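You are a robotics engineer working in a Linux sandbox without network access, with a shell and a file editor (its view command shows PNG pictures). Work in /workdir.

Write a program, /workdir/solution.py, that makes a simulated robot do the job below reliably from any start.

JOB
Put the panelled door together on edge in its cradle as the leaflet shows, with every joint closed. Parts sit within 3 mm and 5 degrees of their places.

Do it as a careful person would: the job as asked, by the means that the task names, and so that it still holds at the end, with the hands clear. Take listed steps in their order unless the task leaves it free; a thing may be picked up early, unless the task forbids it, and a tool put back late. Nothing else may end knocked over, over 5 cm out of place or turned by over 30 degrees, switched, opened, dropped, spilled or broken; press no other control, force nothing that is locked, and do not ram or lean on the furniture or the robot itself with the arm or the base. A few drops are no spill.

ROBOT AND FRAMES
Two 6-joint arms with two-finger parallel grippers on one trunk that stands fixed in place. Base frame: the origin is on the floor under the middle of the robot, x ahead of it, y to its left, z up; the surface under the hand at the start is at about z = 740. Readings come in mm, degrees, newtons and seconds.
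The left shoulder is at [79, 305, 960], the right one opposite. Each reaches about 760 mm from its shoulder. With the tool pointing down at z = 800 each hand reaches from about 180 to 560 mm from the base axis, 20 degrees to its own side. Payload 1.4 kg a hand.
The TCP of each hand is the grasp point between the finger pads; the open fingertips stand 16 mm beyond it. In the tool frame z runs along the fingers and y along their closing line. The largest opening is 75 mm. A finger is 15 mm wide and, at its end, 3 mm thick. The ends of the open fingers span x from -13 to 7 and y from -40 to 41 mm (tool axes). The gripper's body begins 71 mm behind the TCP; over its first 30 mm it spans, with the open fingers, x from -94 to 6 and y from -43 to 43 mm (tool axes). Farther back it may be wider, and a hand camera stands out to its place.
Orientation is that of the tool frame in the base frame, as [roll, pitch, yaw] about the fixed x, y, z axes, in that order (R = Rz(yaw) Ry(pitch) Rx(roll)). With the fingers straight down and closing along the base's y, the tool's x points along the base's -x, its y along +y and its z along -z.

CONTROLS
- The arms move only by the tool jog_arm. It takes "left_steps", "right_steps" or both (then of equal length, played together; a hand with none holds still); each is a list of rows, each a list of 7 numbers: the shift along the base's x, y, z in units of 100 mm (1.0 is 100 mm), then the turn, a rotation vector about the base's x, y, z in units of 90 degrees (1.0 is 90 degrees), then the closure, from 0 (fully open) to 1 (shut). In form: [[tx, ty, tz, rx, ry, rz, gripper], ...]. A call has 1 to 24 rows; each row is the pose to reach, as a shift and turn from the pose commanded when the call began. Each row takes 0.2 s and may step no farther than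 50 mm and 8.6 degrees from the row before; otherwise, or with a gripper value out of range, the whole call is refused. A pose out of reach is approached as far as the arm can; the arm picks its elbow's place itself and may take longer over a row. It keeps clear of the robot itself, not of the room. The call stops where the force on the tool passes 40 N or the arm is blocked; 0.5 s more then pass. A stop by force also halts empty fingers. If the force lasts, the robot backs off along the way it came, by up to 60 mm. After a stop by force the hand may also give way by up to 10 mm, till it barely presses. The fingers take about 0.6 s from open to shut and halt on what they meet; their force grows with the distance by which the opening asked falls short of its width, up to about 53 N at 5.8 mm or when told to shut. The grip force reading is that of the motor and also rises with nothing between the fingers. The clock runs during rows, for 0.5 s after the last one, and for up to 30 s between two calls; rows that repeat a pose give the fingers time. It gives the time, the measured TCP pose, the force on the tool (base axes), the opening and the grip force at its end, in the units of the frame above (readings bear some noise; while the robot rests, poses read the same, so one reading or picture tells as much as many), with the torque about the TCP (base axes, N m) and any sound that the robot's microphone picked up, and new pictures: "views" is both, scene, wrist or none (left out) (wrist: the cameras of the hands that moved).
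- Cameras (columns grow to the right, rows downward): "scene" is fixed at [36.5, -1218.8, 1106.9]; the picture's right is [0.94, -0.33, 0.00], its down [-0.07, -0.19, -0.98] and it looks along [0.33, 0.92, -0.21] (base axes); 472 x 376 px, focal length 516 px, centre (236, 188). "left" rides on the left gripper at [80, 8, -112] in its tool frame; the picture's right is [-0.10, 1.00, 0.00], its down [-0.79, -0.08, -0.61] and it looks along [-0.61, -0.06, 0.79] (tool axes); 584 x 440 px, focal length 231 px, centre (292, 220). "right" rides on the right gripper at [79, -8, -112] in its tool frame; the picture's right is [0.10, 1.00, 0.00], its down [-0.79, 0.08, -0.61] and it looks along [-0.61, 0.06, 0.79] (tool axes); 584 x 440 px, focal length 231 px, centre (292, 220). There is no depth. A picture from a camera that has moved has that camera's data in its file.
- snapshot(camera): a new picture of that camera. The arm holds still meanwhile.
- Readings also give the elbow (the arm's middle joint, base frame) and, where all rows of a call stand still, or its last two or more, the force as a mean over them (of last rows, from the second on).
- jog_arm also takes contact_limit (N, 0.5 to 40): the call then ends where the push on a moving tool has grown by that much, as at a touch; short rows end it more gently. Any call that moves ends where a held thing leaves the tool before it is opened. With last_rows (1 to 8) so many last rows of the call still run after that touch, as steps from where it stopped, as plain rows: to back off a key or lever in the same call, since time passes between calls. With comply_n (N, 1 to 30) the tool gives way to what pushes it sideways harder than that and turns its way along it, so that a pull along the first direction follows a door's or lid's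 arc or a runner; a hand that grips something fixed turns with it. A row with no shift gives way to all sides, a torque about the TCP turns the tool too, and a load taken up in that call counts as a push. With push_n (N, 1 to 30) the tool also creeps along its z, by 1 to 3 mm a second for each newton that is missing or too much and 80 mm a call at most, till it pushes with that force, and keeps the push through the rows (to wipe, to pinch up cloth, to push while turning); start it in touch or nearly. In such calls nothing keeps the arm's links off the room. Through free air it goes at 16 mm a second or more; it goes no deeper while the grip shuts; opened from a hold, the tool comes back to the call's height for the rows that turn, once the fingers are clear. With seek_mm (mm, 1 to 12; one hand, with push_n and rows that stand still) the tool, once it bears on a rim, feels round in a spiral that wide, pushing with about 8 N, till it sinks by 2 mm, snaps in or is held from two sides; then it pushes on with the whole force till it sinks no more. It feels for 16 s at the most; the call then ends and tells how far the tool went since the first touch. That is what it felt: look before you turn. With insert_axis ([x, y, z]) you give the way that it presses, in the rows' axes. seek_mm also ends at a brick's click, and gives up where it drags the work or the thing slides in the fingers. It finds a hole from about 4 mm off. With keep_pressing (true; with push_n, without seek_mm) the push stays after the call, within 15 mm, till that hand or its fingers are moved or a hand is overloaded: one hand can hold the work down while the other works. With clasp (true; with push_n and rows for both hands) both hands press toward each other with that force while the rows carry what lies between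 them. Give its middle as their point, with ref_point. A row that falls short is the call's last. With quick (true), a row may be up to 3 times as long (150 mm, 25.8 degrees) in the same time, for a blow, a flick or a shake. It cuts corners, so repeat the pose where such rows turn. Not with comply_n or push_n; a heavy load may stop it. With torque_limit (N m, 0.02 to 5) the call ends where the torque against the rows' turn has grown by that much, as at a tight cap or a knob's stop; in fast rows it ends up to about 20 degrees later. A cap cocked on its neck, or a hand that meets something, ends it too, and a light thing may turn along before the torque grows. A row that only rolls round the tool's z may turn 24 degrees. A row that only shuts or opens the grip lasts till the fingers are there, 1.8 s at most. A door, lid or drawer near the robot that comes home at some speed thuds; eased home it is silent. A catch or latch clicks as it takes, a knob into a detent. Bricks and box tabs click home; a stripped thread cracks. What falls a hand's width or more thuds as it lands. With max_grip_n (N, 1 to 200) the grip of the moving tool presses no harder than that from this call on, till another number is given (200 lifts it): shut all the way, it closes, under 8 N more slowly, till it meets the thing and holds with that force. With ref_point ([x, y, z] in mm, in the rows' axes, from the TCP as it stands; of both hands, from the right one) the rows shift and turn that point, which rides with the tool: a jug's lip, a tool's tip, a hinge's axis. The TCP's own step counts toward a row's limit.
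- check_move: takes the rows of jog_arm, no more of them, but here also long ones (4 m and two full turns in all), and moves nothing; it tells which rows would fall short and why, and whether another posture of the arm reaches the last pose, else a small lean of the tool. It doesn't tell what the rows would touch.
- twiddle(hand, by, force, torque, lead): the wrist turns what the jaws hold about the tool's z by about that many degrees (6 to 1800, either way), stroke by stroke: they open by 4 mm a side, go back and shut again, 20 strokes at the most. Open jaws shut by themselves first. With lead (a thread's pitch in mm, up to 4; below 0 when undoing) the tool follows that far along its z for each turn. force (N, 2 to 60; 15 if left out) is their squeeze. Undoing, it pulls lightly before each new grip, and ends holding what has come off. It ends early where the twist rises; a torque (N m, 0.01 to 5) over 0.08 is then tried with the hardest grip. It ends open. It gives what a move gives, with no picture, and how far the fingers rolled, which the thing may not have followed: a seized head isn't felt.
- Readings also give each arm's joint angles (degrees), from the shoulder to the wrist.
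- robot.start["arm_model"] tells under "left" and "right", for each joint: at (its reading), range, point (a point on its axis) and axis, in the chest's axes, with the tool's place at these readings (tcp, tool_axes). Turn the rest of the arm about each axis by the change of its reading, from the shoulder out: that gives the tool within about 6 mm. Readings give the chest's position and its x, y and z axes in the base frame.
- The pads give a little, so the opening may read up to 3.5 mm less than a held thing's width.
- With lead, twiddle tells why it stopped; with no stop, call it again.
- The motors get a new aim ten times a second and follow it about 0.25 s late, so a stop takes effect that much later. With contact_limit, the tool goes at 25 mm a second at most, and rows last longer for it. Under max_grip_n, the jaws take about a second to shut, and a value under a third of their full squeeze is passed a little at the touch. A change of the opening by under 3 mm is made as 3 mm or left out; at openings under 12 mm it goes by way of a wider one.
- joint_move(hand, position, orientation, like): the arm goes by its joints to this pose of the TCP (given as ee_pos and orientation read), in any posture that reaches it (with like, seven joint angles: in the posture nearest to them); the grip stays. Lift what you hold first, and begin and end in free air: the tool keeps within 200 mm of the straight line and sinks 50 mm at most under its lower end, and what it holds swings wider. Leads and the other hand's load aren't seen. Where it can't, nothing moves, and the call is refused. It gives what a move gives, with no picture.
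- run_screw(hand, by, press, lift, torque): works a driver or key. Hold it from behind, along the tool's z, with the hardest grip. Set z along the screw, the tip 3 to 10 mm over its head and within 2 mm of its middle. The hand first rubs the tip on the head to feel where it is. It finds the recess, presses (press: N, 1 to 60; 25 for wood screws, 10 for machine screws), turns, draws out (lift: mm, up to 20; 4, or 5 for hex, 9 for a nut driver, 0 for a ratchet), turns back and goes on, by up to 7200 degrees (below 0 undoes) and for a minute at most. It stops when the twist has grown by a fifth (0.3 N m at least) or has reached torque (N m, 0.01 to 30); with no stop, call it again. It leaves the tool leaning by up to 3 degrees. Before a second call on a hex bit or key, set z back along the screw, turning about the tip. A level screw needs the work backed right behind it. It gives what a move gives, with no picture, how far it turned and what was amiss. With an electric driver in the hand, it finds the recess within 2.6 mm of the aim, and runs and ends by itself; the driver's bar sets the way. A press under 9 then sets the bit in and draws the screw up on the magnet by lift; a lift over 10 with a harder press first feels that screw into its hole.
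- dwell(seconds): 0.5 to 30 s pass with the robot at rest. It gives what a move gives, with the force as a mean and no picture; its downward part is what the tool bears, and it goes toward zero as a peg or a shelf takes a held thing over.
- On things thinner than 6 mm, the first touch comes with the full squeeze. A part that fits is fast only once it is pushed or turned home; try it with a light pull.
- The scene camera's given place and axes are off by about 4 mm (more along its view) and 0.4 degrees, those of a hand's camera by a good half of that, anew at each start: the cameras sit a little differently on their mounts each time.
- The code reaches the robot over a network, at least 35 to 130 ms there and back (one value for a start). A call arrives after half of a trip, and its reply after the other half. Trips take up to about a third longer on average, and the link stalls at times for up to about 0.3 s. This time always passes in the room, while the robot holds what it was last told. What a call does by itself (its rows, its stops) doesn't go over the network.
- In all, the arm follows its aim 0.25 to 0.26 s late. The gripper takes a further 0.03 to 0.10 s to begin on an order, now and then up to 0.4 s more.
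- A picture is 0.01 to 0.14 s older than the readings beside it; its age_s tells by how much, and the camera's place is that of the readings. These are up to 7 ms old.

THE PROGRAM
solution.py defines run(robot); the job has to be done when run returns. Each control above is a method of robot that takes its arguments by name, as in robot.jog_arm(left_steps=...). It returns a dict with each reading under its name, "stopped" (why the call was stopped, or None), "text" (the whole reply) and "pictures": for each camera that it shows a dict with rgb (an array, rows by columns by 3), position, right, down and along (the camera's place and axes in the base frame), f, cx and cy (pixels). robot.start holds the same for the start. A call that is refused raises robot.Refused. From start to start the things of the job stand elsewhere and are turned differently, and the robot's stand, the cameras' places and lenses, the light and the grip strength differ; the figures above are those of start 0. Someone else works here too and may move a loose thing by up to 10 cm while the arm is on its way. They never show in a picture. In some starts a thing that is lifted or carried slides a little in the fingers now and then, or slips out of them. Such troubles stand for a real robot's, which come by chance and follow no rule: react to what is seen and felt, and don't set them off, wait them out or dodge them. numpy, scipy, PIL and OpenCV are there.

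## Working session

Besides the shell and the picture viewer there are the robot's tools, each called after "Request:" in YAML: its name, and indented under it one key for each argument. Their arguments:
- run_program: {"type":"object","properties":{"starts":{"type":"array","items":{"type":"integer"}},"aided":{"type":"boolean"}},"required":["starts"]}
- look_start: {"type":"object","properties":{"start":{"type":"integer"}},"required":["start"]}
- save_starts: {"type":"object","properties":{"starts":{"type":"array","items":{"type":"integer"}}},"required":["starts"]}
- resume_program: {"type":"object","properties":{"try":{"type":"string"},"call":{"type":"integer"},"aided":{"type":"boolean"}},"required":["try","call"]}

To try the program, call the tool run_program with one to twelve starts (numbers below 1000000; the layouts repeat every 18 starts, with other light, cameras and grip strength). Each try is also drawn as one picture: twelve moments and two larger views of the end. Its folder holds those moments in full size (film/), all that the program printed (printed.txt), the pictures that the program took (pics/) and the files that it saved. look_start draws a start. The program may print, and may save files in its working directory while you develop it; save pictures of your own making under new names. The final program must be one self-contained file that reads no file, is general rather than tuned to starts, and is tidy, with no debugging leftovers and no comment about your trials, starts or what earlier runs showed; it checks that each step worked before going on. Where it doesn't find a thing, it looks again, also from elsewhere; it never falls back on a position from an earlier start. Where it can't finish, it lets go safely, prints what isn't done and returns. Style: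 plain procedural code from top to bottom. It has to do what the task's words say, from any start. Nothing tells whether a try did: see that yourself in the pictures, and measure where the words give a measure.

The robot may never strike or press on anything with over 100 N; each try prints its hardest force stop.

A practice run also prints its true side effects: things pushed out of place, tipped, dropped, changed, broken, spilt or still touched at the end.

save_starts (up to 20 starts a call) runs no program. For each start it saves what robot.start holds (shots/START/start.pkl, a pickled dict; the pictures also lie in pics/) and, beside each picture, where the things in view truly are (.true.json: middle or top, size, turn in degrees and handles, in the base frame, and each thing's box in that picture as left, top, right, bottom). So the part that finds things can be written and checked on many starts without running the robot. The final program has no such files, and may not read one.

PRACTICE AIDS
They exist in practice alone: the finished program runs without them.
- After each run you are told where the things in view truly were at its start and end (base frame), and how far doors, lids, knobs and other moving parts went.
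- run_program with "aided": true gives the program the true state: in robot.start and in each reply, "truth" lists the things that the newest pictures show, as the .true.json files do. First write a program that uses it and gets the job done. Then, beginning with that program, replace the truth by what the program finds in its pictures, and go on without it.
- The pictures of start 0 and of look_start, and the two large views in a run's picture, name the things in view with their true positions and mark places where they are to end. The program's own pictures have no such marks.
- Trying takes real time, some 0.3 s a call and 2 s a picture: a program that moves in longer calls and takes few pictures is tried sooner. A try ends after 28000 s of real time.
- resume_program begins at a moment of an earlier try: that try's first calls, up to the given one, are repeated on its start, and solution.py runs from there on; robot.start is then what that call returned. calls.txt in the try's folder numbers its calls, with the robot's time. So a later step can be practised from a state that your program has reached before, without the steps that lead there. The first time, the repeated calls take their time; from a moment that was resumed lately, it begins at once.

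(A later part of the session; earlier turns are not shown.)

```bash
cd /workdir; cat src/a_kin.py src/b_see.py
```

```text
"""Puts the panelled door together in its cradle.

The hand cameras are fitted to box models of the parts. A Kalman filter turns these fits into the poses of the parts
and the errors of both arms. Grasps and paths are planned on that estimate, and the joints are mated by touch.
Lengths are in mm, angles in degrees, forces in N. A part's x is its thickness, its y runs along the door, its z up.
"""
from contextlib import suppress
from functools import cache
from itertools import islice
from types import SimpleNamespace

import cv2
import numpy as np
from scipy.sparse.csgraph import dijkstra
from scipy.spatial.transform import Rotation as Rot

HANDS = ("left", "right")
OTHER = {"left": "right", "right": "left"}
SIDE = {"left": 1.0, "right": -1.0}
Q_LOW = np.array([-148.0, -88.0, 30.0, -88.0, 2.0, -118.0])
Q_HIGH = np.array([173.0, 118.0, 175.0, 88.0, 178.0, 118.0])
EX, EY, EZ = np.eye(3)


# ---------------------------------------------------------------- poses and arm kinematics

def pose(R=None, p=(0.0, 0.0, 0.0)):
    R = np.eye(3) if R is None else R
    T = np.zeros(np.broadcast_shapes(R.shape[:-2], np.shape(p)[:-1]) + (4, 4))
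    T[..., :3, :3], T[..., :3, 3], T[..., 3, 3] = R, p, 1.0
    return T


def rot(vector):
    return cv2.Rodrigues(np.radians(np.asarray(vector, float)))[0]


def twist(e):
    return pose(rot(e[3:]), e[:3])


def turn_of(T):
    return Rot.from_matrix(T[..., :3, :3]).as_rotvec(degrees=True)


def inv(T):
    R = np.swapaxes(T[..., :3, :3], -1, -2)
    return pose(R, -(R @ T[..., :3, 3:])[..., 0])


def apply(T, points):
    points = np.asarray(points, float)
    if points.ndim == 1:
        return T[..., :3, :3] @ points + T[..., :3, 3]
    return points @ np.swapaxes(T[..., :3, :3], -1, -2) + T[..., None, :3, 3]


def shifted(T, d):
    return pose(T[..., :3, :3], T[..., :3, 3] + d)


def turned(T, vector, point):
    """The pose T turned about a point of the base frame."""
    R = rot(vector)
    return pose(R, point - R @ point) @ T


def between(A, B, s):
    return pose(rot(s * turn_of(B @ inv(A))) @ A[:3, :3], (1 - s) * A[:3, 3] + s * B[:3, 3])


def adjoint(T):
    """Maps a small motion in the frame T to the same motion about the base frame's origin."""
    R = T[:3, :3]
    return np.block([[R, np.radians(np.cross(T[:3, 3], R.T)).T], [np.zeros((3, 3)), R]])


def chain(hand, q):
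    """Points and axes of the six joints, and the tool's pose, for one posture or many."""
    s = SIDE[hand]
    q1, q2, q3, q4, q5, q6 = np.moveaxis(np.radians(q)[..., None], -2, 0)
    phi, psi, theta, swing, roll = -s * q1, q2 + q3 - np.pi / 2, q2 + q3 + q4 - np.pi / 2, s * (q5 - np.pi / 2), -s * q6
    out, n = np.cos(phi) * EX + np.sin(phi) * EY, np.cos(phi) * EY - np.sin(phi) * EX
    base = (60.0, 300.0 * s, 960.0) + 0 * out
    shoulder = base + 20 * out
    elbow = shoulder + 264 * (np.sin(q2) * out + np.cos(q2) * EZ)
    fore = elbow + (245 * np.cos(psi) + 60 * np.sin(psi)) * out + (60 * np.cos(psi) - 245 * np.sin(psi)) * EZ
    u, v = np.cos(theta) * out - np.sin(theta) * EZ, np.sin(theta) * out + np.cos(theta) * EZ
    wrist = fore + 74 * u
    z, y0 = np.cos(swing) * u + np.sin(swing) * n, np.cos(swing) * n - np.sin(swing) * u
    x, y = np.sin(roll) * y0 - np.cos(roll) * v, np.cos(roll) * y0 + np.sin(roll) * v
    return (np.stack([base, shoulder, elbow, fore, wrist, wrist], -2),
            np.stack([0 * n - s * EZ, n, n, n, s * v, -s * z], -2),
            pose(np.stack([x, y, z], -1), wrist + 166.3 * z + 44 * x))


def fk(hand, q):
    return chain(hand, q)[2]


def ik(hand, T, reach=516.0):
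    """Joint angles for tool poses (one or many), drawn in to where the wrist is within reach of the shoulder."""
    s = SIDE[hand]
    x, z = T[..., :3, 0], T[..., :3, 2]
    w = T[..., :3, 3] - 166.3 * z - 44 * x - (60.0, 300.0 * s, 960.0)
    phi = np.arctan2(w[..., 1], w[..., 0])
    c, sn = np.cos(phi), np.sin(phi)
    zr, zn = c * z[..., 0] + sn * z[..., 1], c * z[..., 1] - sn * z[..., 0]
    xr, xn = c * x[..., 0] + sn * x[..., 1], c * x[..., 1] - sn * x[..., 0]
    theta = (np.arctan2(-z[..., 2], zr) + np.pi / 2) % (2 * np.pi) - np.pi / 2
    r = np.hypot(w[..., 0], w[..., 1]) - 20 - 74 * np.cos(theta)
    h = w[..., 2] + 74 * np.sin(theta)
    d, lean = np.clip(np.hypot(r, h), 20, reach), np.arctan2(r, h)
    swing = np.arcsin(np.clip(zn, -1, 1))
    q2 = lean - np.arccos((d * d + 264 ** 2 - 245 ** 2 - 60 ** 2) / (2 * 264 * d))
    psi = np.arctan2(264 * np.cos(q2) - d * np.cos(lean), d * np.sin(lean) - 264 * np.sin(q2)) + np.arctan2(60, 245)
    xu = xr * np.cos(theta) - x[..., 2] * np.sin(theta)
    xv = xr * np.sin(theta) + x[..., 2] * np.cos(theta)
    roll = np.arctan2(np.cos(swing) * xn - np.sin(swing) * xu, -xv)
    return np.degrees(np.stack([-s * phi, q2, psi - q2 + np.pi / 2, theta - psi, np.pi / 2 + s * swing, -s * roll], -1))


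def leeway(q):
    """Degrees left to the nearest joint limit; negative for postures that the arm can't take."""
    return np.minimum(q - Q_LOW, Q_HIGH - q).min(-1)


def jacobian(hand, q, point):
    """Shift of a point that rides on the tool, and the turn, per degree of each joint."""
    points, axes, _ = chain(hand, q)
    return np.swapaxes(np.concatenate([np.radians(np.cross(axes, point[..., None, :] - points)), axes], -1), -1, -2)


def gravity(hand, q):
    """Torque (N m) that the arm's weight puts on each joint."""
    points, axes, T = chain(hand, q)
    middles = [(points[..., k, :] + points[..., min(k + 1, 5), :]) / 2 for k in range(1, 5)] + [apply(T, (-35, 0, -90))]
    torque = 0.0
    for k, (mass, middle) in enumerate(zip((1.47, 0.98, 0.47, 0.4, 0.8), middles)):
        lever = middle[..., None, :] - points
        torque += 0.00981 * mass * (lever[..., 0] * axes[..., 1] - lever[..., 1] * axes[..., 0]) * (np.arange(6) < k + 2)
    return torque


def read_pose(reading, hand):
    R = Rot.from_euler("xyz", reading[hand + "_orientation"], degrees=True).as_matrix()
    return pose(R, reading[hand + "_ee_pos"])


def tool(p, yaw=0.0, tilt=0.0, roll=0.0):
    """Tool pose: fingers down, tilted forward, headed by yaw and rolled about the fingers."""
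    return pose(rot(yaw * EZ) @ rot((180 - tilt) * EY) @ rot(roll * EZ), p)


# ---------------------------------------------------------------- edges of box models in a picture

GAMMA = 2.2


def blocks(boxes, stuff="robot"):
    """A body made of boxes (x0, x1, y0, y1, z0, z1)."""
    boxes = np.array(boxes, float).reshape(-1, 3, 2)
    return {"low": boxes.min(-1), "high": boxes.max(-1), "stuff": stuff}


def solid(boxes, stuff, rims=(), blunt=np.inf, edged=True):
    """A body with points along its boxes' edges and along further rims, none farther than blunt from z = 0."""
    model = blocks(boxes, stuff)
    lines = [(np.array(a, float), np.array(b, float), False) for a, b in rims]
    for low, high in zip(model["low"], model["high"]) if edged else ():
        for k in range(3):
            for a, b in ((low, low), (low, high), (high, low), (high, high)):
                corner = np.where(np.arange(3) == (k + 1) % 3, a, b)
                lines.append((np.where(np.arange(3) == k, low, corner), np.where(np.arange(3) == k, high, corner), True))
    found = []
    for start, end, boxed in lines:
        length = np.linalg.norm(end - start)
        t = (end - start) / length
        s = np.arange(0.5, length, 1.0)
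        P = start + s[:, None] * t
        keep = np.abs(P[:, 2]) < blunt
        if boxed:
            u, v = np.roll(t, 1) * 0.02, np.roll(t, 2) * 0.02
            Q = P[:, None, None] + np.array([u + v, u - v, v - u, -u - v])[:, None]
            keep &= np.all((Q > model["low"]) & (Q < model["high"]), -1).any(-1).sum(-1) % 2 == 1
        found.append((P[keep], np.tile(t, (keep.sum(), 1)), np.minimum(s, length - s)[keep]))
    model["points"], model["tangents"], model["room"] = (np.concatenate(a) for a in zip(*found))
    return model


def gripper_mask(hand, opening, shape):
    """Where a hand's camera sees its own gripper."""
    s = np.clip(opening / 75.0, 0, 1)
    outlines = [([(291, 187), (292, 210), (290, 335), (245, 335), (221, 299), (228, 279), (279, 213)],
                 [(230, 192), (236, 210), (235, 335), (187, 350), (123, 305), (135, 287), (215, 215)]),
                ([(292, 187), (304, 212), (350, 270), (366, 316), (345, 360), (303, 300), (291, 200)],
                 [(357, 182), (377, 206), (452, 259), (488, 307), (440, 364), (367, 300), (353, 195)]),
                ([(188, 305), (360, 298), (360, 340), (180, 340)], [(300, 300), (480, 290), (440, 340), (300, 340)]),
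                ([(187, 335), (428, 326), (438, 386), (383, 441), (224, 441), (186, 398), (173, 378)],) * 2]
    mask = np.zeros(shape[:2], np.uint8)
    for shut, wide in outlines:
        cv2.fillPoly(mask, [np.round((1 - s) * np.array(shut) + s * np.array(wide)).astype(np.int32)], 1)
    mask = cv2.dilate(mask, cv2.getStructuringElement(cv2.MORPH_ELLIPSE, (19, 19)))
    return (mask if hand == "left" else mask[:, ::-1]) > 0


def camera_pose(picture):
    u, _, vt = np.linalg.svd(np.array([picture["right"], picture["down"], picture["along"]]).T)
    return pose(u @ vt, picture["position"])


def project(view, X):
    return view["f"] * X[..., :2] / np.maximum(X[..., 2:], 1.0) + view["centre"]


def cast(scene, rays):
    """Depth, index of the thing and face normal where rays from the camera first meet the scene."""
    depth, thing, normal = np.full(len(rays), np.inf), np.full(len(rays), -1), np.zeros((len(rays), 3))
    for k, (model, T) in enumerate(scene):
        origin = -T[:3, :3].T @ T[:3, 3]
        d = 1.0 / (rays @ T[:3, :3] + 1e-12)[:, None]
        a, b = (model["low"] - origin) * d, (model["high"] - origin) * d
        near = np.minimum(a, b)
        enter = near.max(-1)
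        enter[(enter > np.maximum(a, b).min(-1)) | (enter < 0)] = np.inf
        box = enter.argmin(1)
        first = enter[np.arange(len(rays)), box]
        hit = np.flatnonzero(first < depth)
        depth[hit], thing[hit] = first[hit], k
        normal[hit] = T[:3, :3].T[near[hit, box[hit]].argmax(-1)]
    return depth, thing, normal


def visible_edges(view, scene, wanted, spacing=5.0):
    """Points on the edges that should show. The scene lists (model, pose in the camera's frame)."""
    height, width = view["mask"].shape
    found = []
    for k in wanted:
        model, T = scene[k]
        X, t = apply(T, model["points"]), model["tangents"] @ T[:3, :3].T
        uv = project(view, X)
        step = project(view, X + t) - uv
        speed = np.linalg.norm(step, axis=1) + 1e-9
        i = np.flatnonzero((X[:, 2] > 15) & np.all((uv > 4) & (uv < (width - 5, height - 5)), 1)
                           & (model["room"] * speed > 1.5))
        i = i[~view["mask"][uv[i, 1].astype(int), uv[i, 0].astype(int)]]
        i = i[np.diff(np.floor(np.cumsum(speed[i]) / spacing), prepend=-1) > 0]
        found.append((np.full(len(i), k), i, X[i], uv[i], step[i] / speed[i, None]))
    thing, index, X, uv, along = (np.concatenate(a) for a in zip(*found))
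    across = np.c_[-along[:, 1], along[:, 0]]
    pixels = np.vstack([uv, uv - 1.2 * across, uv + 1.2 * across])
    depth, hit, normal = cast(scene, np.c_[(pixels - view["centre"]) / view["f"], np.ones(len(pixels))])
    depth, hit, normal = depth.reshape(3, -1), hit.reshape(3, -1), normal.reshape(3, -1, 3)
    stuff = np.array([m["stuff"] for m, _ in scene] + [""])[hit]
    alike = (stuff[1] == stuff[2]) & (np.abs((normal[1] * normal[2]).sum(1)) > 0.9)
    rim = np.abs(depth[1] - X[:, 2]) + np.abs(depth[2] - X[:, 2]) < 0.1 * X[:, 2]
    keep = (depth[0] > X[:, 2] - 0.7) & ((hit[1] == thing) | (hit[2] == thing)) & (~alike | rim)
    keep &= (stuff[1] != "robot") & (stuff[2] != "robot")
    outward = (stuff[2] == "table").astype(float) - (stuff[1] == "table")
    edges = {"thing": thing, "index": index, "X": X, "uv": uv, "across": across, "outward": outward}
    return {key: value[keep] for key, value in edges.items()}


def edge_profiles(view, edges, reach):
    """How much of an edge the picture shows at each half pixel across the expected edges."""
    s = np.arange(-reach - 0.5, reach + 0.51, 0.5)
    across = edges["across"]
    along = np.c_[across[:, 1], -across[:, 0]]
    grid = (edges["uv"][:, None] + s[:, None] * across[:, None]).astype(np.float32)
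    strips = [cv2.remap(view["light"], grid + np.float32(a * along[:, None]), None, cv2.INTER_CUBIC,
                        borderMode=cv2.BORDER_REPLICATE) for a in (-1.6, 0.0, 1.6)]
    light = sum(strips) / 3
    colour = 255 * np.maximum(light, 0) ** (1 / GAMMA)
    gradient = np.linalg.norm(light[:, 2:] - light[:, :-2], axis=-1)
    contrast = np.linalg.norm(colour[:, 4:] - colour[:, :-4], axis=-1) / (1.2 + colour[:, 2:-2].mean(-1) / 55)
    redness = (colour[..., 0] - colour[..., 1]) / (colour.sum(-1) + 40)
    redness = np.pad(redness, ((0, 0), (3, 3)), "edge")
    drop = (redness[:, :-8] - redness[:, 8:]) * edges["outward"][:, None]
    trust = np.where(edges["outward"][:, None] != 0, np.clip(0.6 + 14 * drop, 0.05, 1.2), 0.8)
    hidden = cv2.remap(view["mask"].astype(np.uint8), grid[:, 1:-1].copy(), None, cv2.INTER_NEAREST,
                       borderMode=cv2.BORDER_CONSTANT, borderValue=1) > 0
    left, middle, right = gradient[:, :-2], gradient[:, 1:-1], gradient[:, 2:]
    peak = (middle > left) & (middle >= right) & (contrast > 3) & ~hidden[:, 1:-1]
    peak &= middle > 0.3 * cv2.dilate(gradient, np.ones((1, 9), np.uint8))[:, 1:-1]
    place = s[2:-2] + 0.25 * (left - right) / np.minimum(left - 2 * middle + right, -1e-9) * peak
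    strength = peak * trust[:, 1:-1] * contrast ** 2 / (contrast ** 2 + 100)
    return place, strength


def nearest_edges(place, strength, blur):
    """For each expected offset, the offset of the likeliest edge and how well it fits."""
    rows = np.arange(len(place))[:, None]
    top = np.argsort(-strength, 1)[:, :8]
    at, weight = place[rows, top], strength[rows, top]
    s = (np.arange(place.shape[1]) - (place.shape[1] - 1) / 2) * 0.5
    fit = weight[:, None] / (1 + ((at[:, None] - s[:, None]) / blur) ** 2) ** 2
    best = fit.argmax(-1)
    return at[rows, best], fit.max(-1)


def edge_jacobian(view, edges):
    """Pixels across each edge per mm of shift and per degree of turn about the camera, in its axes."""
    X, n = edges["X"], edges["across"]
    g = np.c_[n, -(n * X[:, :2]).sum(1) / X[:, 2]] * (view["f"] / X[:, 2:])
    return np.c_[g, np.radians(np.cross(X, g))]


def align(place, strength, J, known, tries, reach):
    """The best change of unit-variance parameters, now at known, for edges that move by J per unit of them."""
    rows = np.arange(len(J))
    spread = np.percentile(np.linalg.norm(J, axis=1), 80)
    E = np.random.default_rng(0).normal(size=(tries, J.shape[1])) * min(1.1, reach / 2.5 / spread)
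    E[0] = 0
    for blur in [b for b in (6.0, 3.0) if b < reach / 2] + [1.6, 0.9]:
        at, fit = nearest_edges(place, strength, blur)
        for _ in range(4):
            cell = np.round(2 * E @ J.T + (place.shape[1] - 1) / 2).astype(int)
            inside = (cell >= 0) & (cell < place.shape[1])
            cell = np.clip(cell, 0, place.shape[1] - 1)
            target, quality = at[rows, cell], fit[rows, cell] * inside
            weight = quality / (0.7 * blur) ** 2
            score = quality.sum(1) - 0.5 * ((E + known) ** 2).sum(1)
            H = (J.T * weight[:, None]) @ J + np.eye(J.shape[1])
            E = np.linalg.solve(H, ((weight * target) @ J - known)[..., None])[..., 0]
        order = np.argsort(-score)
        result = E[order[0]], H[order[0]], quality[order[0]]
        E = E[order[:max(1, len(E) // 2)]]
    return result


def sample(view, image, X):
    """An image's values at points of the camera's frame, and whether the camera sees there."""
    uv = project(view, X).astype(np.float32).reshape(-1, X.shape[-2], 2)
    values = cv2.remap(image, uv, None, cv2.INTER_LINEAR)
    hidden = cv2.remap(view["mask"].astype(np.uint8), uv, None, cv2.INTER_NEAREST, borderValue=1)
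    return values.reshape(X.shape[:-1] + image.shape[2:]), (hidden.reshape(X.shape[:-1]) == 0) & (X[..., 2] > 10)
```

```bash
cd /workdir; cat src/c_world.py src/d_move.py
```

```text
# ---------------------------------------------------------------- the things, and what is known of them and the arms

TABLE = 740.0
STAND = (-150, 155, -460, 460, 600, 865)
BOTH = (1, -1)
STILE_RIMS = np.array([((x * half, s * y0, 18), (x * half, s * y1, 18)) for x in BOTH for s in BOTH
                       for half, y0, y1 in ((4.2, 0, 8.5), (3.3, 8.5, 112), (4.2, 112, 132))]
                      + [((-4.2, s * 132, 18), (4.2, s * 132, 18)) for s in BOTH])
PANEL_RIMS = [rim for x in BOTH for s in BOTH for rim in (((x * 3, s * 50, -73.7), (x * 3, s * 50, 73.7)),
                                                          ((x * 1.7, -50, s * 75), (x * 1.7, 50, s * 75)))]
MODELS = {
    "cradle": solid([(-40, 40, -170, 170, 0, 12)] + [(-26, 26, s * 140.5, s * 156, 12, 34) for s in BOTH]
                    + [(x * 10.5, x * 26, s * 96, s * 140.5, 12, 34) for x in BOTH for s in BOTH], "beech"),
    "bottom stile": solid([(-10, 10, -140, 140, -18, 18)], "ash", STILE_RIMS),
    "top stile": solid([(-10, 10, -140, 140, -18, 18)], "ash", -STILE_RIMS),
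    "rail": solid([(-10, 10, -18, 18, -69, 69)] + [(-4, 4, -10, 10, s * 69, s * 87) for s in BOTH], "ash",
                  [((x * 3.3, -18, -69), (x * 3.3, -18, 69)) for x in BOTH], 85),
    "muntin": solid([(-10, 10, -16, 16, -69, 69)] + [(-4, 4, -8.5, 8.5, s * 69, s * 87) for s in BOTH], "ash",
                    [((x * 3.3, s * 16, -69), (x * 3.3, s * 16, 69)) for x in BOTH for s in BOTH], 85),
    "panel": solid([(-3, 3, -50, 50, -73.7, 73.7), (-1.7, 1.7, -50, 50, -75, 75), (-5.5, 5.5, -35, 35, -58, 58)], "walnut",
                   PANEL_RIMS, edged=False),
    "holder": solid([(-48, 48, -65, 65, 0, 25)], "beech"),
    "leaflet": solid([(0, 1, -210, 210, 0, 305)], "paper"),
}
KINDS = {name: name.removeprefix("first ").removeprefix("second ") for name in (
    "cradle", "bottom stile", "top stile", "first rail", "second rail", "muntin", "holder", "first panel",
    "second panel", "leaflet")}
STILES = ("bottom stile", "top stile")
RAILS = ("first rail", "second rail")
STICKS = RAILS + ("muntin",)
PANELS = ("first panel", "second panel")
SLOTS = {panel: pose(None, (x, 0, 83)) for panel, x in zip(PANELS, (-26, 26))}
GRIP_WIDTH = {"bottom stile": 20, "top stile": 20, "rail": 36, "muntin": 32, "panel": 11}

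# Each arm's errors: joint offsets, backlash, scatter from move to move, bending per N m, its foot, its camera.
OFFSET, PLAY, WOBBLE, BENDING, FOOT, MOUNT = (slice(6 * k, 6 * k + 6) for k in range(6))
ARM_MEAN = np.r_[np.zeros(6), -0.15, -0.04, 0, 0, -0.1, -0.1, np.zeros(6), 0, 0.02, 0, 0.3, 0.2, 0, np.zeros(12)]
ARM_SIGMA = np.r_[[1.8] * 6, [0.08] * 6, 0.06, 0.07, 0.07, 0.1, 0.1, 0.1, 0, 0.05, 0.05, 0.25, 0.25, 0,
                  3, 3, 3, 1.0, 1.0, 0, 2, 2, 3, 0.25, 0.25, 0.25]
ARM_AT = {"left": np.arange(36), "right": np.arange(36, 72)}
THING_AT = {name: np.arange(6) + 72 + 6 * k for k, name in enumerate(KINDS)}
STATES = 72 + 6 * len(KINDS)
STIFFNESS = np.radians([80.0, 80.0, 80.0, 10.0, 10.0, 10.0])
FRICTION = np.array([0.35, 1.0, 0.95, 0.8, 0.7, 0.75])


def new_state(robot):
    S = SimpleNamespace(robot=robot, things={}, arms={}, missing=set(KINDS), in_holder=set(PANELS), done=[], looks=0,
                        unsure=set(), fallen=set(), hints=[], lenience=0.0, failures=[], holder_turn=0.0, left_end=400.0,
                        front=900.0, x=np.zeros(STATES), P=np.zeros((STATES, STATES)))
    for hand in HANDS:
        at = ARM_AT[hand]
        S.x[at], S.P[at, at] = ARM_MEAN, ARM_SIGMA ** 2
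        q, picture = ik(hand, read_pose(robot.start, hand)), robot.start["pictures"][hand]
        lens = {"f": picture["f"], "centre": np.array([picture["cx"], picture["cy"]]) - 0.5, "shape": np.shape(picture["rgb"])}
        S.arms[hand] = SimpleNamespace(q=q, aim=q, side=np.zeros(6), lash=np.zeros(6), sag=np.zeros(6), adrift=False,
                                       friction=FRICTION.copy(), closure=0.0, width=robot.start[hand + "_width"], holds=None,
                                       mount=inv(fk(hand, q)) @ camera_pose(picture), lens=lens)
    return S


def fork(S):
    """A copy of the state to try something on."""
    return SimpleNamespace(**{**vars(S), "things": dict(S.things), "x": S.x.copy(), "P": S.P.copy()})


def note_posture(S, hand, q):
    arm, at = S.arms[hand], ARM_AT[hand][WOBBLE]
    if np.abs(q - arm.q).max() > 0.25:
        S.x[at] = S.P[at] = S.P[:, at] = 0
        S.P[at, at] = ARM_SIGMA[WOBBLE] ** 2
    arm.lash = np.where(np.abs(q - arm.q) > 2, arm.side, np.clip(arm.lash + (q - arm.q) / 0.16, -1, 1))
    arm.q = q


def take_readings(S, reply):
    for hand, arm in S.arms.items():
        note_posture(S, hand, ik(hand, read_pose(reply, hand)))
        arm.width = reply[hand + "_width"]


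def foot_pose(S, hand):
    foot = pose(None, (60.0, 300.0 * SIDE[hand], 900.0))
    return foot @ twist(S.x[ARM_AT[hand]][FOOT]) @ inv(foot), foot


def bent(S, hand, q):
    """True joint angles for these readings."""
    errors = S.x[ARM_AT[hand]]
    return q + errors[OFFSET] + errors[BENDING] * gravity(hand, q)


def solve(S, hand, T):
    """The joint readings at which the tool truly has these poses."""
    true = ik(hand, inv(foot_pose(S, hand)[0]) @ T)
    return 2 * true - bent(S, hand, true)


def strain(S, hand):
    """Torque (N m) with which each joint presses on the work."""
    arm = S.arms[hand]
    beyond = arm.aim - arm.q - arm.sag
    return STIFFNESS * (beyond - np.clip(beyond, -1.3 * FRICTION, 1.3 * FRICTION))


def hand_state(S, hand):
    """The tool's true pose, and how it moves with each error."""
    arm, at = S.arms[hand], ARM_AT[hand]
    errors = S.x[at]
    load = gravity(hand, arm.q) - strain(S, hand)
    q = arm.q + errors[OFFSET] + errors[PLAY] * arm.lash + errors[WOBBLE] + errors[BENDING] * load
    base, foot = foot_pose(S, hand)
    J = adjoint(base) @ jacobian(hand, q, np.zeros(3))
    rows = np.zeros((6, STATES))
    rows[:, at[:30]] = np.hstack([J, J * arm.lash, J, J * load, adjoint(foot)])
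    return base @ fk(hand, q), rows


def thing_state(S, name):
    thing = S.things[name]
    T, rows = hand_state(S, thing.hand) if thing.hand else (pose(), np.zeros((6, STATES)))
    T = T @ thing.T @ twist(S.x[THING_AT[name]])
    rows[:, THING_AT[name]] = adjoint(T)
    return T, rows


def camera_state(S, view):
    T, rows = hand_state(S, view["hand"])
    at = ARM_AT[view["hand"]][MOUNT]
    T = T @ S.arms[view["hand"]].mount @ twist(S.x[at])
    rows[:, at] = adjoint(T)
    return T, rows


def hand_pose(S, hand):
    return hand_state(S, hand)[0]


def where(S, name):
    return thing_state(S, name)[0]


def grip_of(S, name):
    """The pose of the tool that holds a part, in the part's frame."""
    return inv(where(S, name)) @ hand_pose(S, S.things[name].hand)


def width_in(kind, G):
    """How wide a part is between the fingers in these grasps. A panel is only ever spanned by its raised field."""
    return np.abs(G[..., :3, 1]).round() @ (2 * MODELS[kind]["high"][-1 if kind == "panel" else 0])


def loosen(S, name, sigma, frame=None):
    """Allows for an unknown shift and turn of a thing, in the given frame or in base axes about its middle."""
    T = where(S, name)
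    A = adjoint(inv(T) @ (pose(None, T[:3, 3]) if frame is None else frame)) * sigma
    S.P[np.ix_(THING_AT[name], THING_AT[name])] += A @ A.T


def define(S, name, T, sigma, rows=0.0, hand=None, frame=None):
    """Gives a thing a pose whose error follows the rows, and is otherwise as large as sigma."""
    carrier, carried = hand_state(S, hand) if hand else (pose(), np.zeros((6, STATES)))
    F = np.eye(STATES)
    F[THING_AT[name]] = adjoint(inv(T)) @ (rows - carried)
    S.P, S.x[THING_AT[name]] = F @ S.P @ F.T, 0
    S.things[name] = SimpleNamespace(T=inv(carrier) @ T, hand=hand)
    loosen(S, name, sigma, frame)


def gripper_body(width):
    steps = ((-13, 6, 9, 16), (-19, 9, 1, 9), (-27, 12, -8, 1), (-38, 15, -18, -8), (-52, 18, -29, -18),
             (-72, 22, -42, -29), (-94, 28, -71, -42))
    boxes = [(x, 7, s * width / 2, s * (width / 2 + y), z0, z1) for x, y, z0, z1 in steps for s in BOTH]
    return blocks(boxes + [(-94, 8, -48, 48, -101, -61), (-79, -9, -36, 36, -200, -101), (-9, 105, -24, 24, -141, -106)])


def arm_bodies(S, hand, q=None):
    """An arm as boxes: gripper, wrist, forearm and upper arm."""
    points, axes, T = chain(hand, bent(S, hand, S.arms[hand].q if q is None else q))
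    base = foot_pose(S, hand)[0]
    bodies = [(gripper_body(S.arms[hand].width), base @ T)]
    for k in (3, 2, 1):
        along = points[k + 1] - points[k]
        length = np.linalg.norm(along)
        R = np.array([along / length, axes[1], np.cross(along / length, axes[1])]).T
        bodies.append((blocks([(-35, length + 35, -45, 45, -40, 103 if k == 3 else 40)]), base @ pose(R, points[k])))
    return bodies


def scene_from(S, view, C):
    """The known things, then the other arm and the room, in the frame of the camera at C."""
    bodies = [(MODELS[KINDS[name]], where(S, name)) for name in S.things] + view["fellow"]
    room = [(blocks([STAND]), pose()), (blocks([(100, 860, -650, 900, 700, TABLE - 3)], "table"), pose())]
    return [(model, inv(C) @ T) for model, T in bodies + room]


def fit(S, view, names, limit=40):
    """Fits the named things to a picture. Gives the new x and P, and each thing's count and quality of edges."""
    start, order = S.x, list(S.things)
    values, vectors = np.linalg.eigh(S.P)
    root, e = vectors * np.sqrt(np.maximum(values, 0)), np.zeros(STATES)
    result = start, S.P, {}
    for step in range(5):
        C, camera_rows = camera_state(S, view)
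        edges = visible_edges(view, scene_from(S, view, C), [order.index(name) for name in names], 5.0 if step else 7.0)
        if len(edges["uv"]) < 10:
            break
        pixels, A = edge_jacobian(view, edges) @ adjoint(inv(C)), np.zeros((len(edges["uv"]), STATES))
        for name in names:
            own = edges["thing"] == order.index(name)
            A[own] = pixels[own] @ ((thing_state(S, name)[1] - camera_rows) @ root)
        values, vectors = np.linalg.eigh(A.T @ A)
        V = vectors[:, -max(1, (values > 0.02).sum()):]
        reach = int(np.clip(3 * np.percentile(np.linalg.norm(A, axis=1), 80), 4, (limit, 8, 4, 4, 4)[step]))
        change, H, quality = align(*edge_profiles(view, edges, reach), A @ V, e @ V, 1 if reach == 4 else reach ** 2 // 6, reach)
        e = V @ (e @ V + change)
        S.x = start + root @ e
        gain = root @ V
        seen = {name: quality[edges["thing"] == order.index(name)] for name in names}
        result = (S.x, S.P - gain @ (np.eye(len(H)) - np.linalg.inv(H)) @ gain.T,
                  {name: (len(q), q.mean()) for name, q in seen.items() if len(q)})
        if step and np.abs(A @ V @ change).max() < 0.7:
            break
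    S.x = start
    return result


# ---------------------------------------------------------------- keeping clear of things, and moving

FIXTURES = blocks([(100, 1100, -1100, 1100, 600, TABLE), STAND, (-45, 45, -45, 45, 865, 1700)]
                  + [(15, 105, s * 255, s * 345, 865, 1000) for s in BOTH])
JOINT_WEIGHT = np.array([1.0, 1.0, 0.8, 0.6, 0.5, 0.3])
FINGERTIPS = np.array([-3.0, 0, 16])
UNREACHED = "can't reach there"


class Trouble(Exception):
    """A step that didn't work out."""


class NoWay(Trouble):
    """A place that a hand can't get to."""


@cache
def hand_balls(width):
    """Balls (x, y, z, radius) that make up a gripper with this opening."""
    balls = [(x, y, -76, 15) for x in (-80, -55, -30, -6) for y in (-30, 0, 30)]
    balls += [(-44, 0, -105, 42), (-44, 0, -135, 36), (-44, 0, -166, 48), (88, 0, -123, 24), (50, 0, -123, 10)]
    for z in np.linspace(14, -68, 8):
        far = np.interp(z, (-58, 14), (-91, -11))
        for x in np.linspace(far, 5, int((5 - far) / 15) + 2):
            balls += [(x, s * (width / 2 + y), z, 2) for s in BOTH for y in (2, np.interp(z, (-58, 14), (25, 3)))]
    return np.array(balls, float)


def part_balls(name, T):
    model = MODELS[KINDS[name]]
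    sizes = np.ceil((model["high"][0] - model["low"][0]) / 14).astype(int) + 1
    grid = np.meshgrid(*map(np.linspace, model["low"][0], model["high"][0], np.where(sizes > 3, sizes, 2)))
    tips = np.vstack([model["low"], model["high"]])
    points = apply(T, np.vstack([np.stack(grid, -1).reshape(-1, 3), tips]))
    return np.c_[points, np.zeros(len(points))]


def as_boxes(bodies):
    frames = np.concatenate([inv(T @ pose(None, (m["low"] + m["high"]) / 2)) for m, T in bodies])
    return frames.astype(np.float32), np.concatenate([(m["high"] - m["low"]) / 2 for m, _ in bodies]).astype(np.float32)


def obstacles(S, hand=None, skip=None, extra=()):
    """Boxes to keep clear of: the room, the things, and with a wide berth a hand's fellow and further arm bodies."""
    names = [name for name in S.things if name != skip and S.things[name].hand in (None, OTHER.get(hand))]
    arms = [({"low": model["low"] - 28, "high": model["high"] + 28}, T)
            for model, T in list(extra) + (arm_bodies(S, OTHER[hand]) if hand else [])]
    unknown = 160 if "holder" not in S.things else 55 if S.missing & S.fallen else 0
    beyond = blocks([(100, 1100, S.left_end, 1200, 600, TABLE + 115), (220, 1100, -1100, 1100, 600, TABLE + unknown)])
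    return as_boxes([(FIXTURES, pose()), (beyond, pose())] + [(MODELS[KINDS[name]], where(S, name)) for name in names] + arms)


def box_distances(boxes, points):
    frames, halves = boxes
    local = (points.astype(np.float32) @ frames[:, :3, :3].reshape(-1, 3).T).reshape(points.shape[:-1] + (-1, 3))
    out = np.abs(local + frames[:, :3, 3]) - halves
    x, y, z = np.moveaxis(np.maximum(out, 0), -1, 0)
    return np.sqrt(x * x + y * y + z * z) + np.minimum(np.maximum(np.maximum(out[..., 0], out[..., 1]), out[..., 2]), 0)


def gap(balls, T, boxes):
    return (box_distances(boxes, apply(T, balls[:, :3])).min(-1) - balls[:, 3]).min(-1)


def clearance(S, hand, Q, balls, boxes):
    """How near the arm, with these balls on its tool, comes to the boxes in each posture."""
    points, axes, T = chain(hand, bent(S, hand, np.atleast_2d(Q)))
    upper, fore = (points[:, k, None] + np.linspace(0, 1, 5)[:, None] * (points[:, k + 1] - points[:, k])[:, None] for k in (1, 2))
    hand_points = apply(T, balls[:, :3])
    motor = points[:, 4:5] + SIDE[hand] * np.array([[42], [72]]) * axes[:, 4:5]
    centres = apply(foot_pose(S, hand)[0], np.concatenate([hand_points, upper[:, 2:4], fore, motor], 1))
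    radii = np.r_[balls[:, 3], 40, 40, 55, 45, 45, 45, 52, 42, 49]
    near = box_distances(boxes, centres[:, np.r_[0:len(balls):7, -9:0]]).min((0, 1)) < 170
    near[0] = True
    own = np.linalg.norm(hand_points[:, :, None] - upper[:, None], axis=-1).min(-1) - balls[:, 3] - 40
    return np.minimum((box_distances((boxes[0][near], boxes[1][near]), centres).min(-1) - radii).min(-1), own.min(-1))


def carried_balls(S, hand):
    arm = S.arms[hand]
    if arm.holds is None:
        return hand_balls(round(arm.width))
    return np.vstack([hand_balls(round(arm.width)), part_balls(arm.holds, inv(hand_pose(S, hand)) @ where(S, arm.holds))])


def steps_between(hand, a, b, shift, turn):
    """Postures on the joints' straight way from a to b, which move the tool by no more than shift and turn each."""
    T = fk(hand, np.linspace(a, b, 13))
    step = max(np.linalg.norm(np.diff(T[:, :3, 3], axis=0), axis=1).max() / shift,
               np.linalg.norm(turn_of(T[1:] @ inv(T[:-1])), axis=1).max() / turn)
    return np.linspace(a, b, int(12 * step) + 2)[1:]


def way_out(S, hand, q):
    """Postures on the roomiest straight way from a narrow place to free air."""
    balls, boxes, T = carried_balls(S, hand), obstacles(S, hand), fk(hand, bent(S, hand, q))
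    ways = []
    for direction in np.stack(np.meshgrid((-1, -0.3, 0, 0.3, 1), (-1, -0.3, 0, 0.3, 1), (0.01, 1)), -1).reshape(-1, 3):
        Q = solve(S, hand, shifted(T, np.arange(0, 200, 8)[:, None] * direction / np.linalg.norm(direction)))
        rooms = np.where(leeway(Q) > 0, clearance(S, hand, Q, balls, boxes), -99)
        ways += [(rooms[:n].min() + min(rooms[n - 1], 28) / 5 - n / 50, [q, *Q[1:n]]) for n in range(1, len(Q))]
    return max(ways, key=lambda way: way[0])[1]


def route(S, hand, start, goal, margin):
    """Postures that lead from the start to the goal through free air, if there are any."""
    balls, boxes = carried_balls(S, hand), obstacles(S, hand)
    ends = np.array([start, goal])
    room = clearance(S, hand, ends, balls, boxes)

    def free(a, b):
        Q = steps_between(hand, a, b, 16, 4)
        away = np.linalg.norm((Q[:, None] - ends) * JOINT_WEIGHT, axis=-1)
        return np.all(clearance(S, hand, Q, balls, boxes) > np.minimum(room - 2 + margin ** 2 / 480 * away, margin).min(1))

    if free(start, goal):
        return [goal]
    rng = np.random.default_rng(margin)
    moves = [(-back, 0, up) for back in (0, 60, 120) for up in (0, 40, 90, 150, 220)][1:]
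    lifted = [solve(S, hand, shifted(T, np.array(moves))) for T in fk(hand, bent(S, hand, ends))]
    spread = start + rng.random((240, 1)) * (goal - start) + rng.normal(size=(240, 6)) * 22 * rng.random((240, 1)) ** 0.5
    nodes = np.vstack(lifted + [spread])
    nodes = nodes[leeway(nodes) > 3]
    nodes = np.vstack([ends, nodes[np.concatenate([clearance(S, hand, Q, balls, boxes) for Q in np.array_split(nodes, 8)]) > margin + 4]])
    cost = np.linalg.norm((nodes[:, None] - nodes) * JOINT_WEIGHT, axis=-1) ** 1.1 + 8
    checked = set()
    for _ in range(250):
        length, after = dijkstra(cost, indices=1, return_predecessors=True)
        if length[0] > 1e5:
            break
        path = [0]
        while path[-1] != 1:
            path.append(after[path[-1]])
        blocked = next(((a, b) for a, b in zip(path, path[1:])
                        if (a, b) not in checked and not (free(nodes[a], nodes[b]) and not checked.add((a, b)))), None)
        if blocked is None:
            return list(nodes[path[1:]])
        cost[blocked] = cost[blocked[::-1]] = 1e6
    return []


def lose(S, name):
    """Notes that a part has fallen to somewhere below."""
    define(S, name, pose(None, (*where(S, name)[:2, 3], TABLE - 200)), 1.0)
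    S.missing, S.fallen = S.missing | {name}, S.fallen | {name}


def notice_drop(S):
    """Gives a part up for lost if the fingers that held it have shut."""
    for hand, arm in S.arms.items():
        name = arm.holds
        if name and arm.width < width_in(KINDS[name], grip_of(S, name)) - 8:
            arm.holds = None
            lose(S, name)
            raise Trouble(f"the {name} has slipped out of the {hand} hand")


def send(S, hand, aims):
    """Plays joint aims as rows of tool poses, unless one is out of reach. Tells why the hand stopped, if it did."""
    arm = S.arms[hand]
    aims = np.clip(aims, Q_LOW + 0.3, Q_HIGH - 0.3)
    Q = np.vstack([steps_between(hand, a, b, 45, 7.8) for a, b in zip([arm.aim, *aims], aims)])
    for some in np.array_split(Q, (len(Q) + 23) // 24):
        A, T = fk(hand, arm.aim), fk(hand, some)
        rows = np.c_[(T[:, :3, 3] - A[:3, 3]) / 100, turn_of(T @ inv(A)) / 90, np.full(len(T), arm.closure)]
        steps = {hand + "_steps": rows.tolist()}
        if np.abs(rows[:, :6]).max() > 1e-4 and "would fall short" in S.robot.check_move(**steps)["text"]:
            return UNREACHED
        reply = S.robot.jog_arm(**steps)
        arm.aim = some[-1]
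        take_readings(S, reply)
        for each in S.arms.values() if reply["stopped"] else [arm] * ("out of reach" in reply["text"]):
            each.aim, each.adrift = each.q, True
        notice_drop(S)
        if "leant on" in reply["text"]:
            raise Trouble(f"the {hand} arm has touched something")
        if reply["stopped"]:
            return "was stopped"
    return None


def lead(S, hand, Q):
    """Aims that carry the joints through these postures against their friction."""
    arm = S.arms[hand]
    last, aims = arm.q, []
    friction = arm.friction * np.interp(np.abs(Q - arm.q).max(0), (1, 3), (0.75, 1))
    for q in Q:
        moves = np.abs(q - last) > 0.1
        arm.side, last = np.where(moves, np.sign(q - last), arm.side), np.where(moves, q, last)
        aims.append(q + arm.sag + arm.side * friction)
    return np.array(aims)


def move(S, hand, Q):
    """Goes through postures in free air, and learns how far the joints stay behind."""
    arm = S.arms[hand]
    far = np.abs(Q[-1] - arm.q) > 2
    stopped = send(S, hand, lead(S, hand, np.array([*Q, Q[-1], Q[-1]])))
    if stopped:
        raise (NoWay if stopped == UNREACHED else Trouble)(f"the {hand} hand {stopped}")
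    behind = np.clip(Q[-1] - arm.q, -1.5, 1.5)
    arm.sag = np.clip(arm.sag + np.where(far, 0.6, 0.35) * behind, -2.5, 2.5)
    arm.friction = np.clip(arm.friction + 0.12 * far * arm.side * behind, 0.7 * FRICTION, 1.4 * FRICTION)


def travel(S, hand, goal):
    """Takes a free way to a posture."""
    if leeway(goal) <= 0:
        raise NoWay(f"the {hand} hand {UNREACHED}")
    Q, out, back = [S.arms[hand].q], [], []
    way = route(S, hand, Q[0], goal, 24)
    if not way:
        out, back = way_out(S, hand, Q[0]), way_out(S, hand, goal)[::-1]
        way = route(S, hand, out[-1], back[0], 24) or route(S, hand, out[-1], back[0], 12)
    if not way:
        raise NoWay(f"there is no free way for the {hand} hand")
    for q in out[1:] + way + back[1:]:
        Q += [*steps_between(hand, Q[-1], q, 32, 6.5), q]
    move(S, hand, Q[1:])


def postures(S, hand, poses):
    """Readings for these true tool poses, exact near the present one and never at full stretch."""
    Q = solve(S, hand, np.array([hand_pose(S, hand), *poses]))
    Q = ik(hand, fk(hand, Q[1:] + S.arms[hand].q - Q[0]), 510)
    if leeway(Q).min() < -5:
        raise NoWay(f"the {hand} hand {UNREACHED}")
    return Q


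def line(A, B, step):
    """Poses on the straight way from A to B, about step mm apart."""
    length = np.linalg.norm(B[:3, 3] - A[:3, 3]) + 3 * np.linalg.norm(turn_of(B @ inv(A)))
    return [between(A, B, s) for s in np.linspace(0, 1, int(length / step) + 2)[1:]]


def glide(S, hand, T, step=8.0):
    move(S, hand, postures(S, hand, line(hand_pose(S, hand), T, step)))


def settle(S, hand, T, within=1.2, point=(0, 0, 0)):
    """Glides to a pose, and corrects till a point of the tool's frame is near to its place."""
    for k in range(5):
        now = hand_pose(S, hand)
        if np.linalg.norm(apply(now, point) - apply(T, point)) < within + k / 2 and np.linalg.norm(turn_of(now @ inv(T))) < 1 + k / 4:
            return
        glide(S, hand, T)
    if np.linalg.norm(apply(hand_pose(S, hand), point) - apply(T, point)) > 7:
        raise Trouble(f"something is in the way of the {hand} hand")


def springs(S, hand, point):
    """How far each joint gives per N at a point that rides on the tool, and how far the point gives."""
    J = jacobian(hand, S.arms[hand].q, point)[:3]
    give = np.degrees(J) / 1000 / STIFFNESS
    return give, give @ J.T


def bear(S, hand, poses, force, point):
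    """Leads a hand through poses while it pushes with a force at a point, or with as much of it as is in reach."""
    aims = lead(S, hand, postures(S, hand, poses))
    for share in (1, 0.8, 0.6, 0.4, 0):
        if send(S, hand, aims + share * np.asarray(force, float) @ springs(S, hand, point)[0]) != UNREACHED:
            return
    raise NoWay(f"the {hand} hand {UNREACHED}")


def set_fingers(S, hand, opening):
    arm = S.arms[hand]
    arm.closure = float(np.clip(1 - opening / 75, 0, 1))
    return send(S, hand, [arm.aim] * 3)
```

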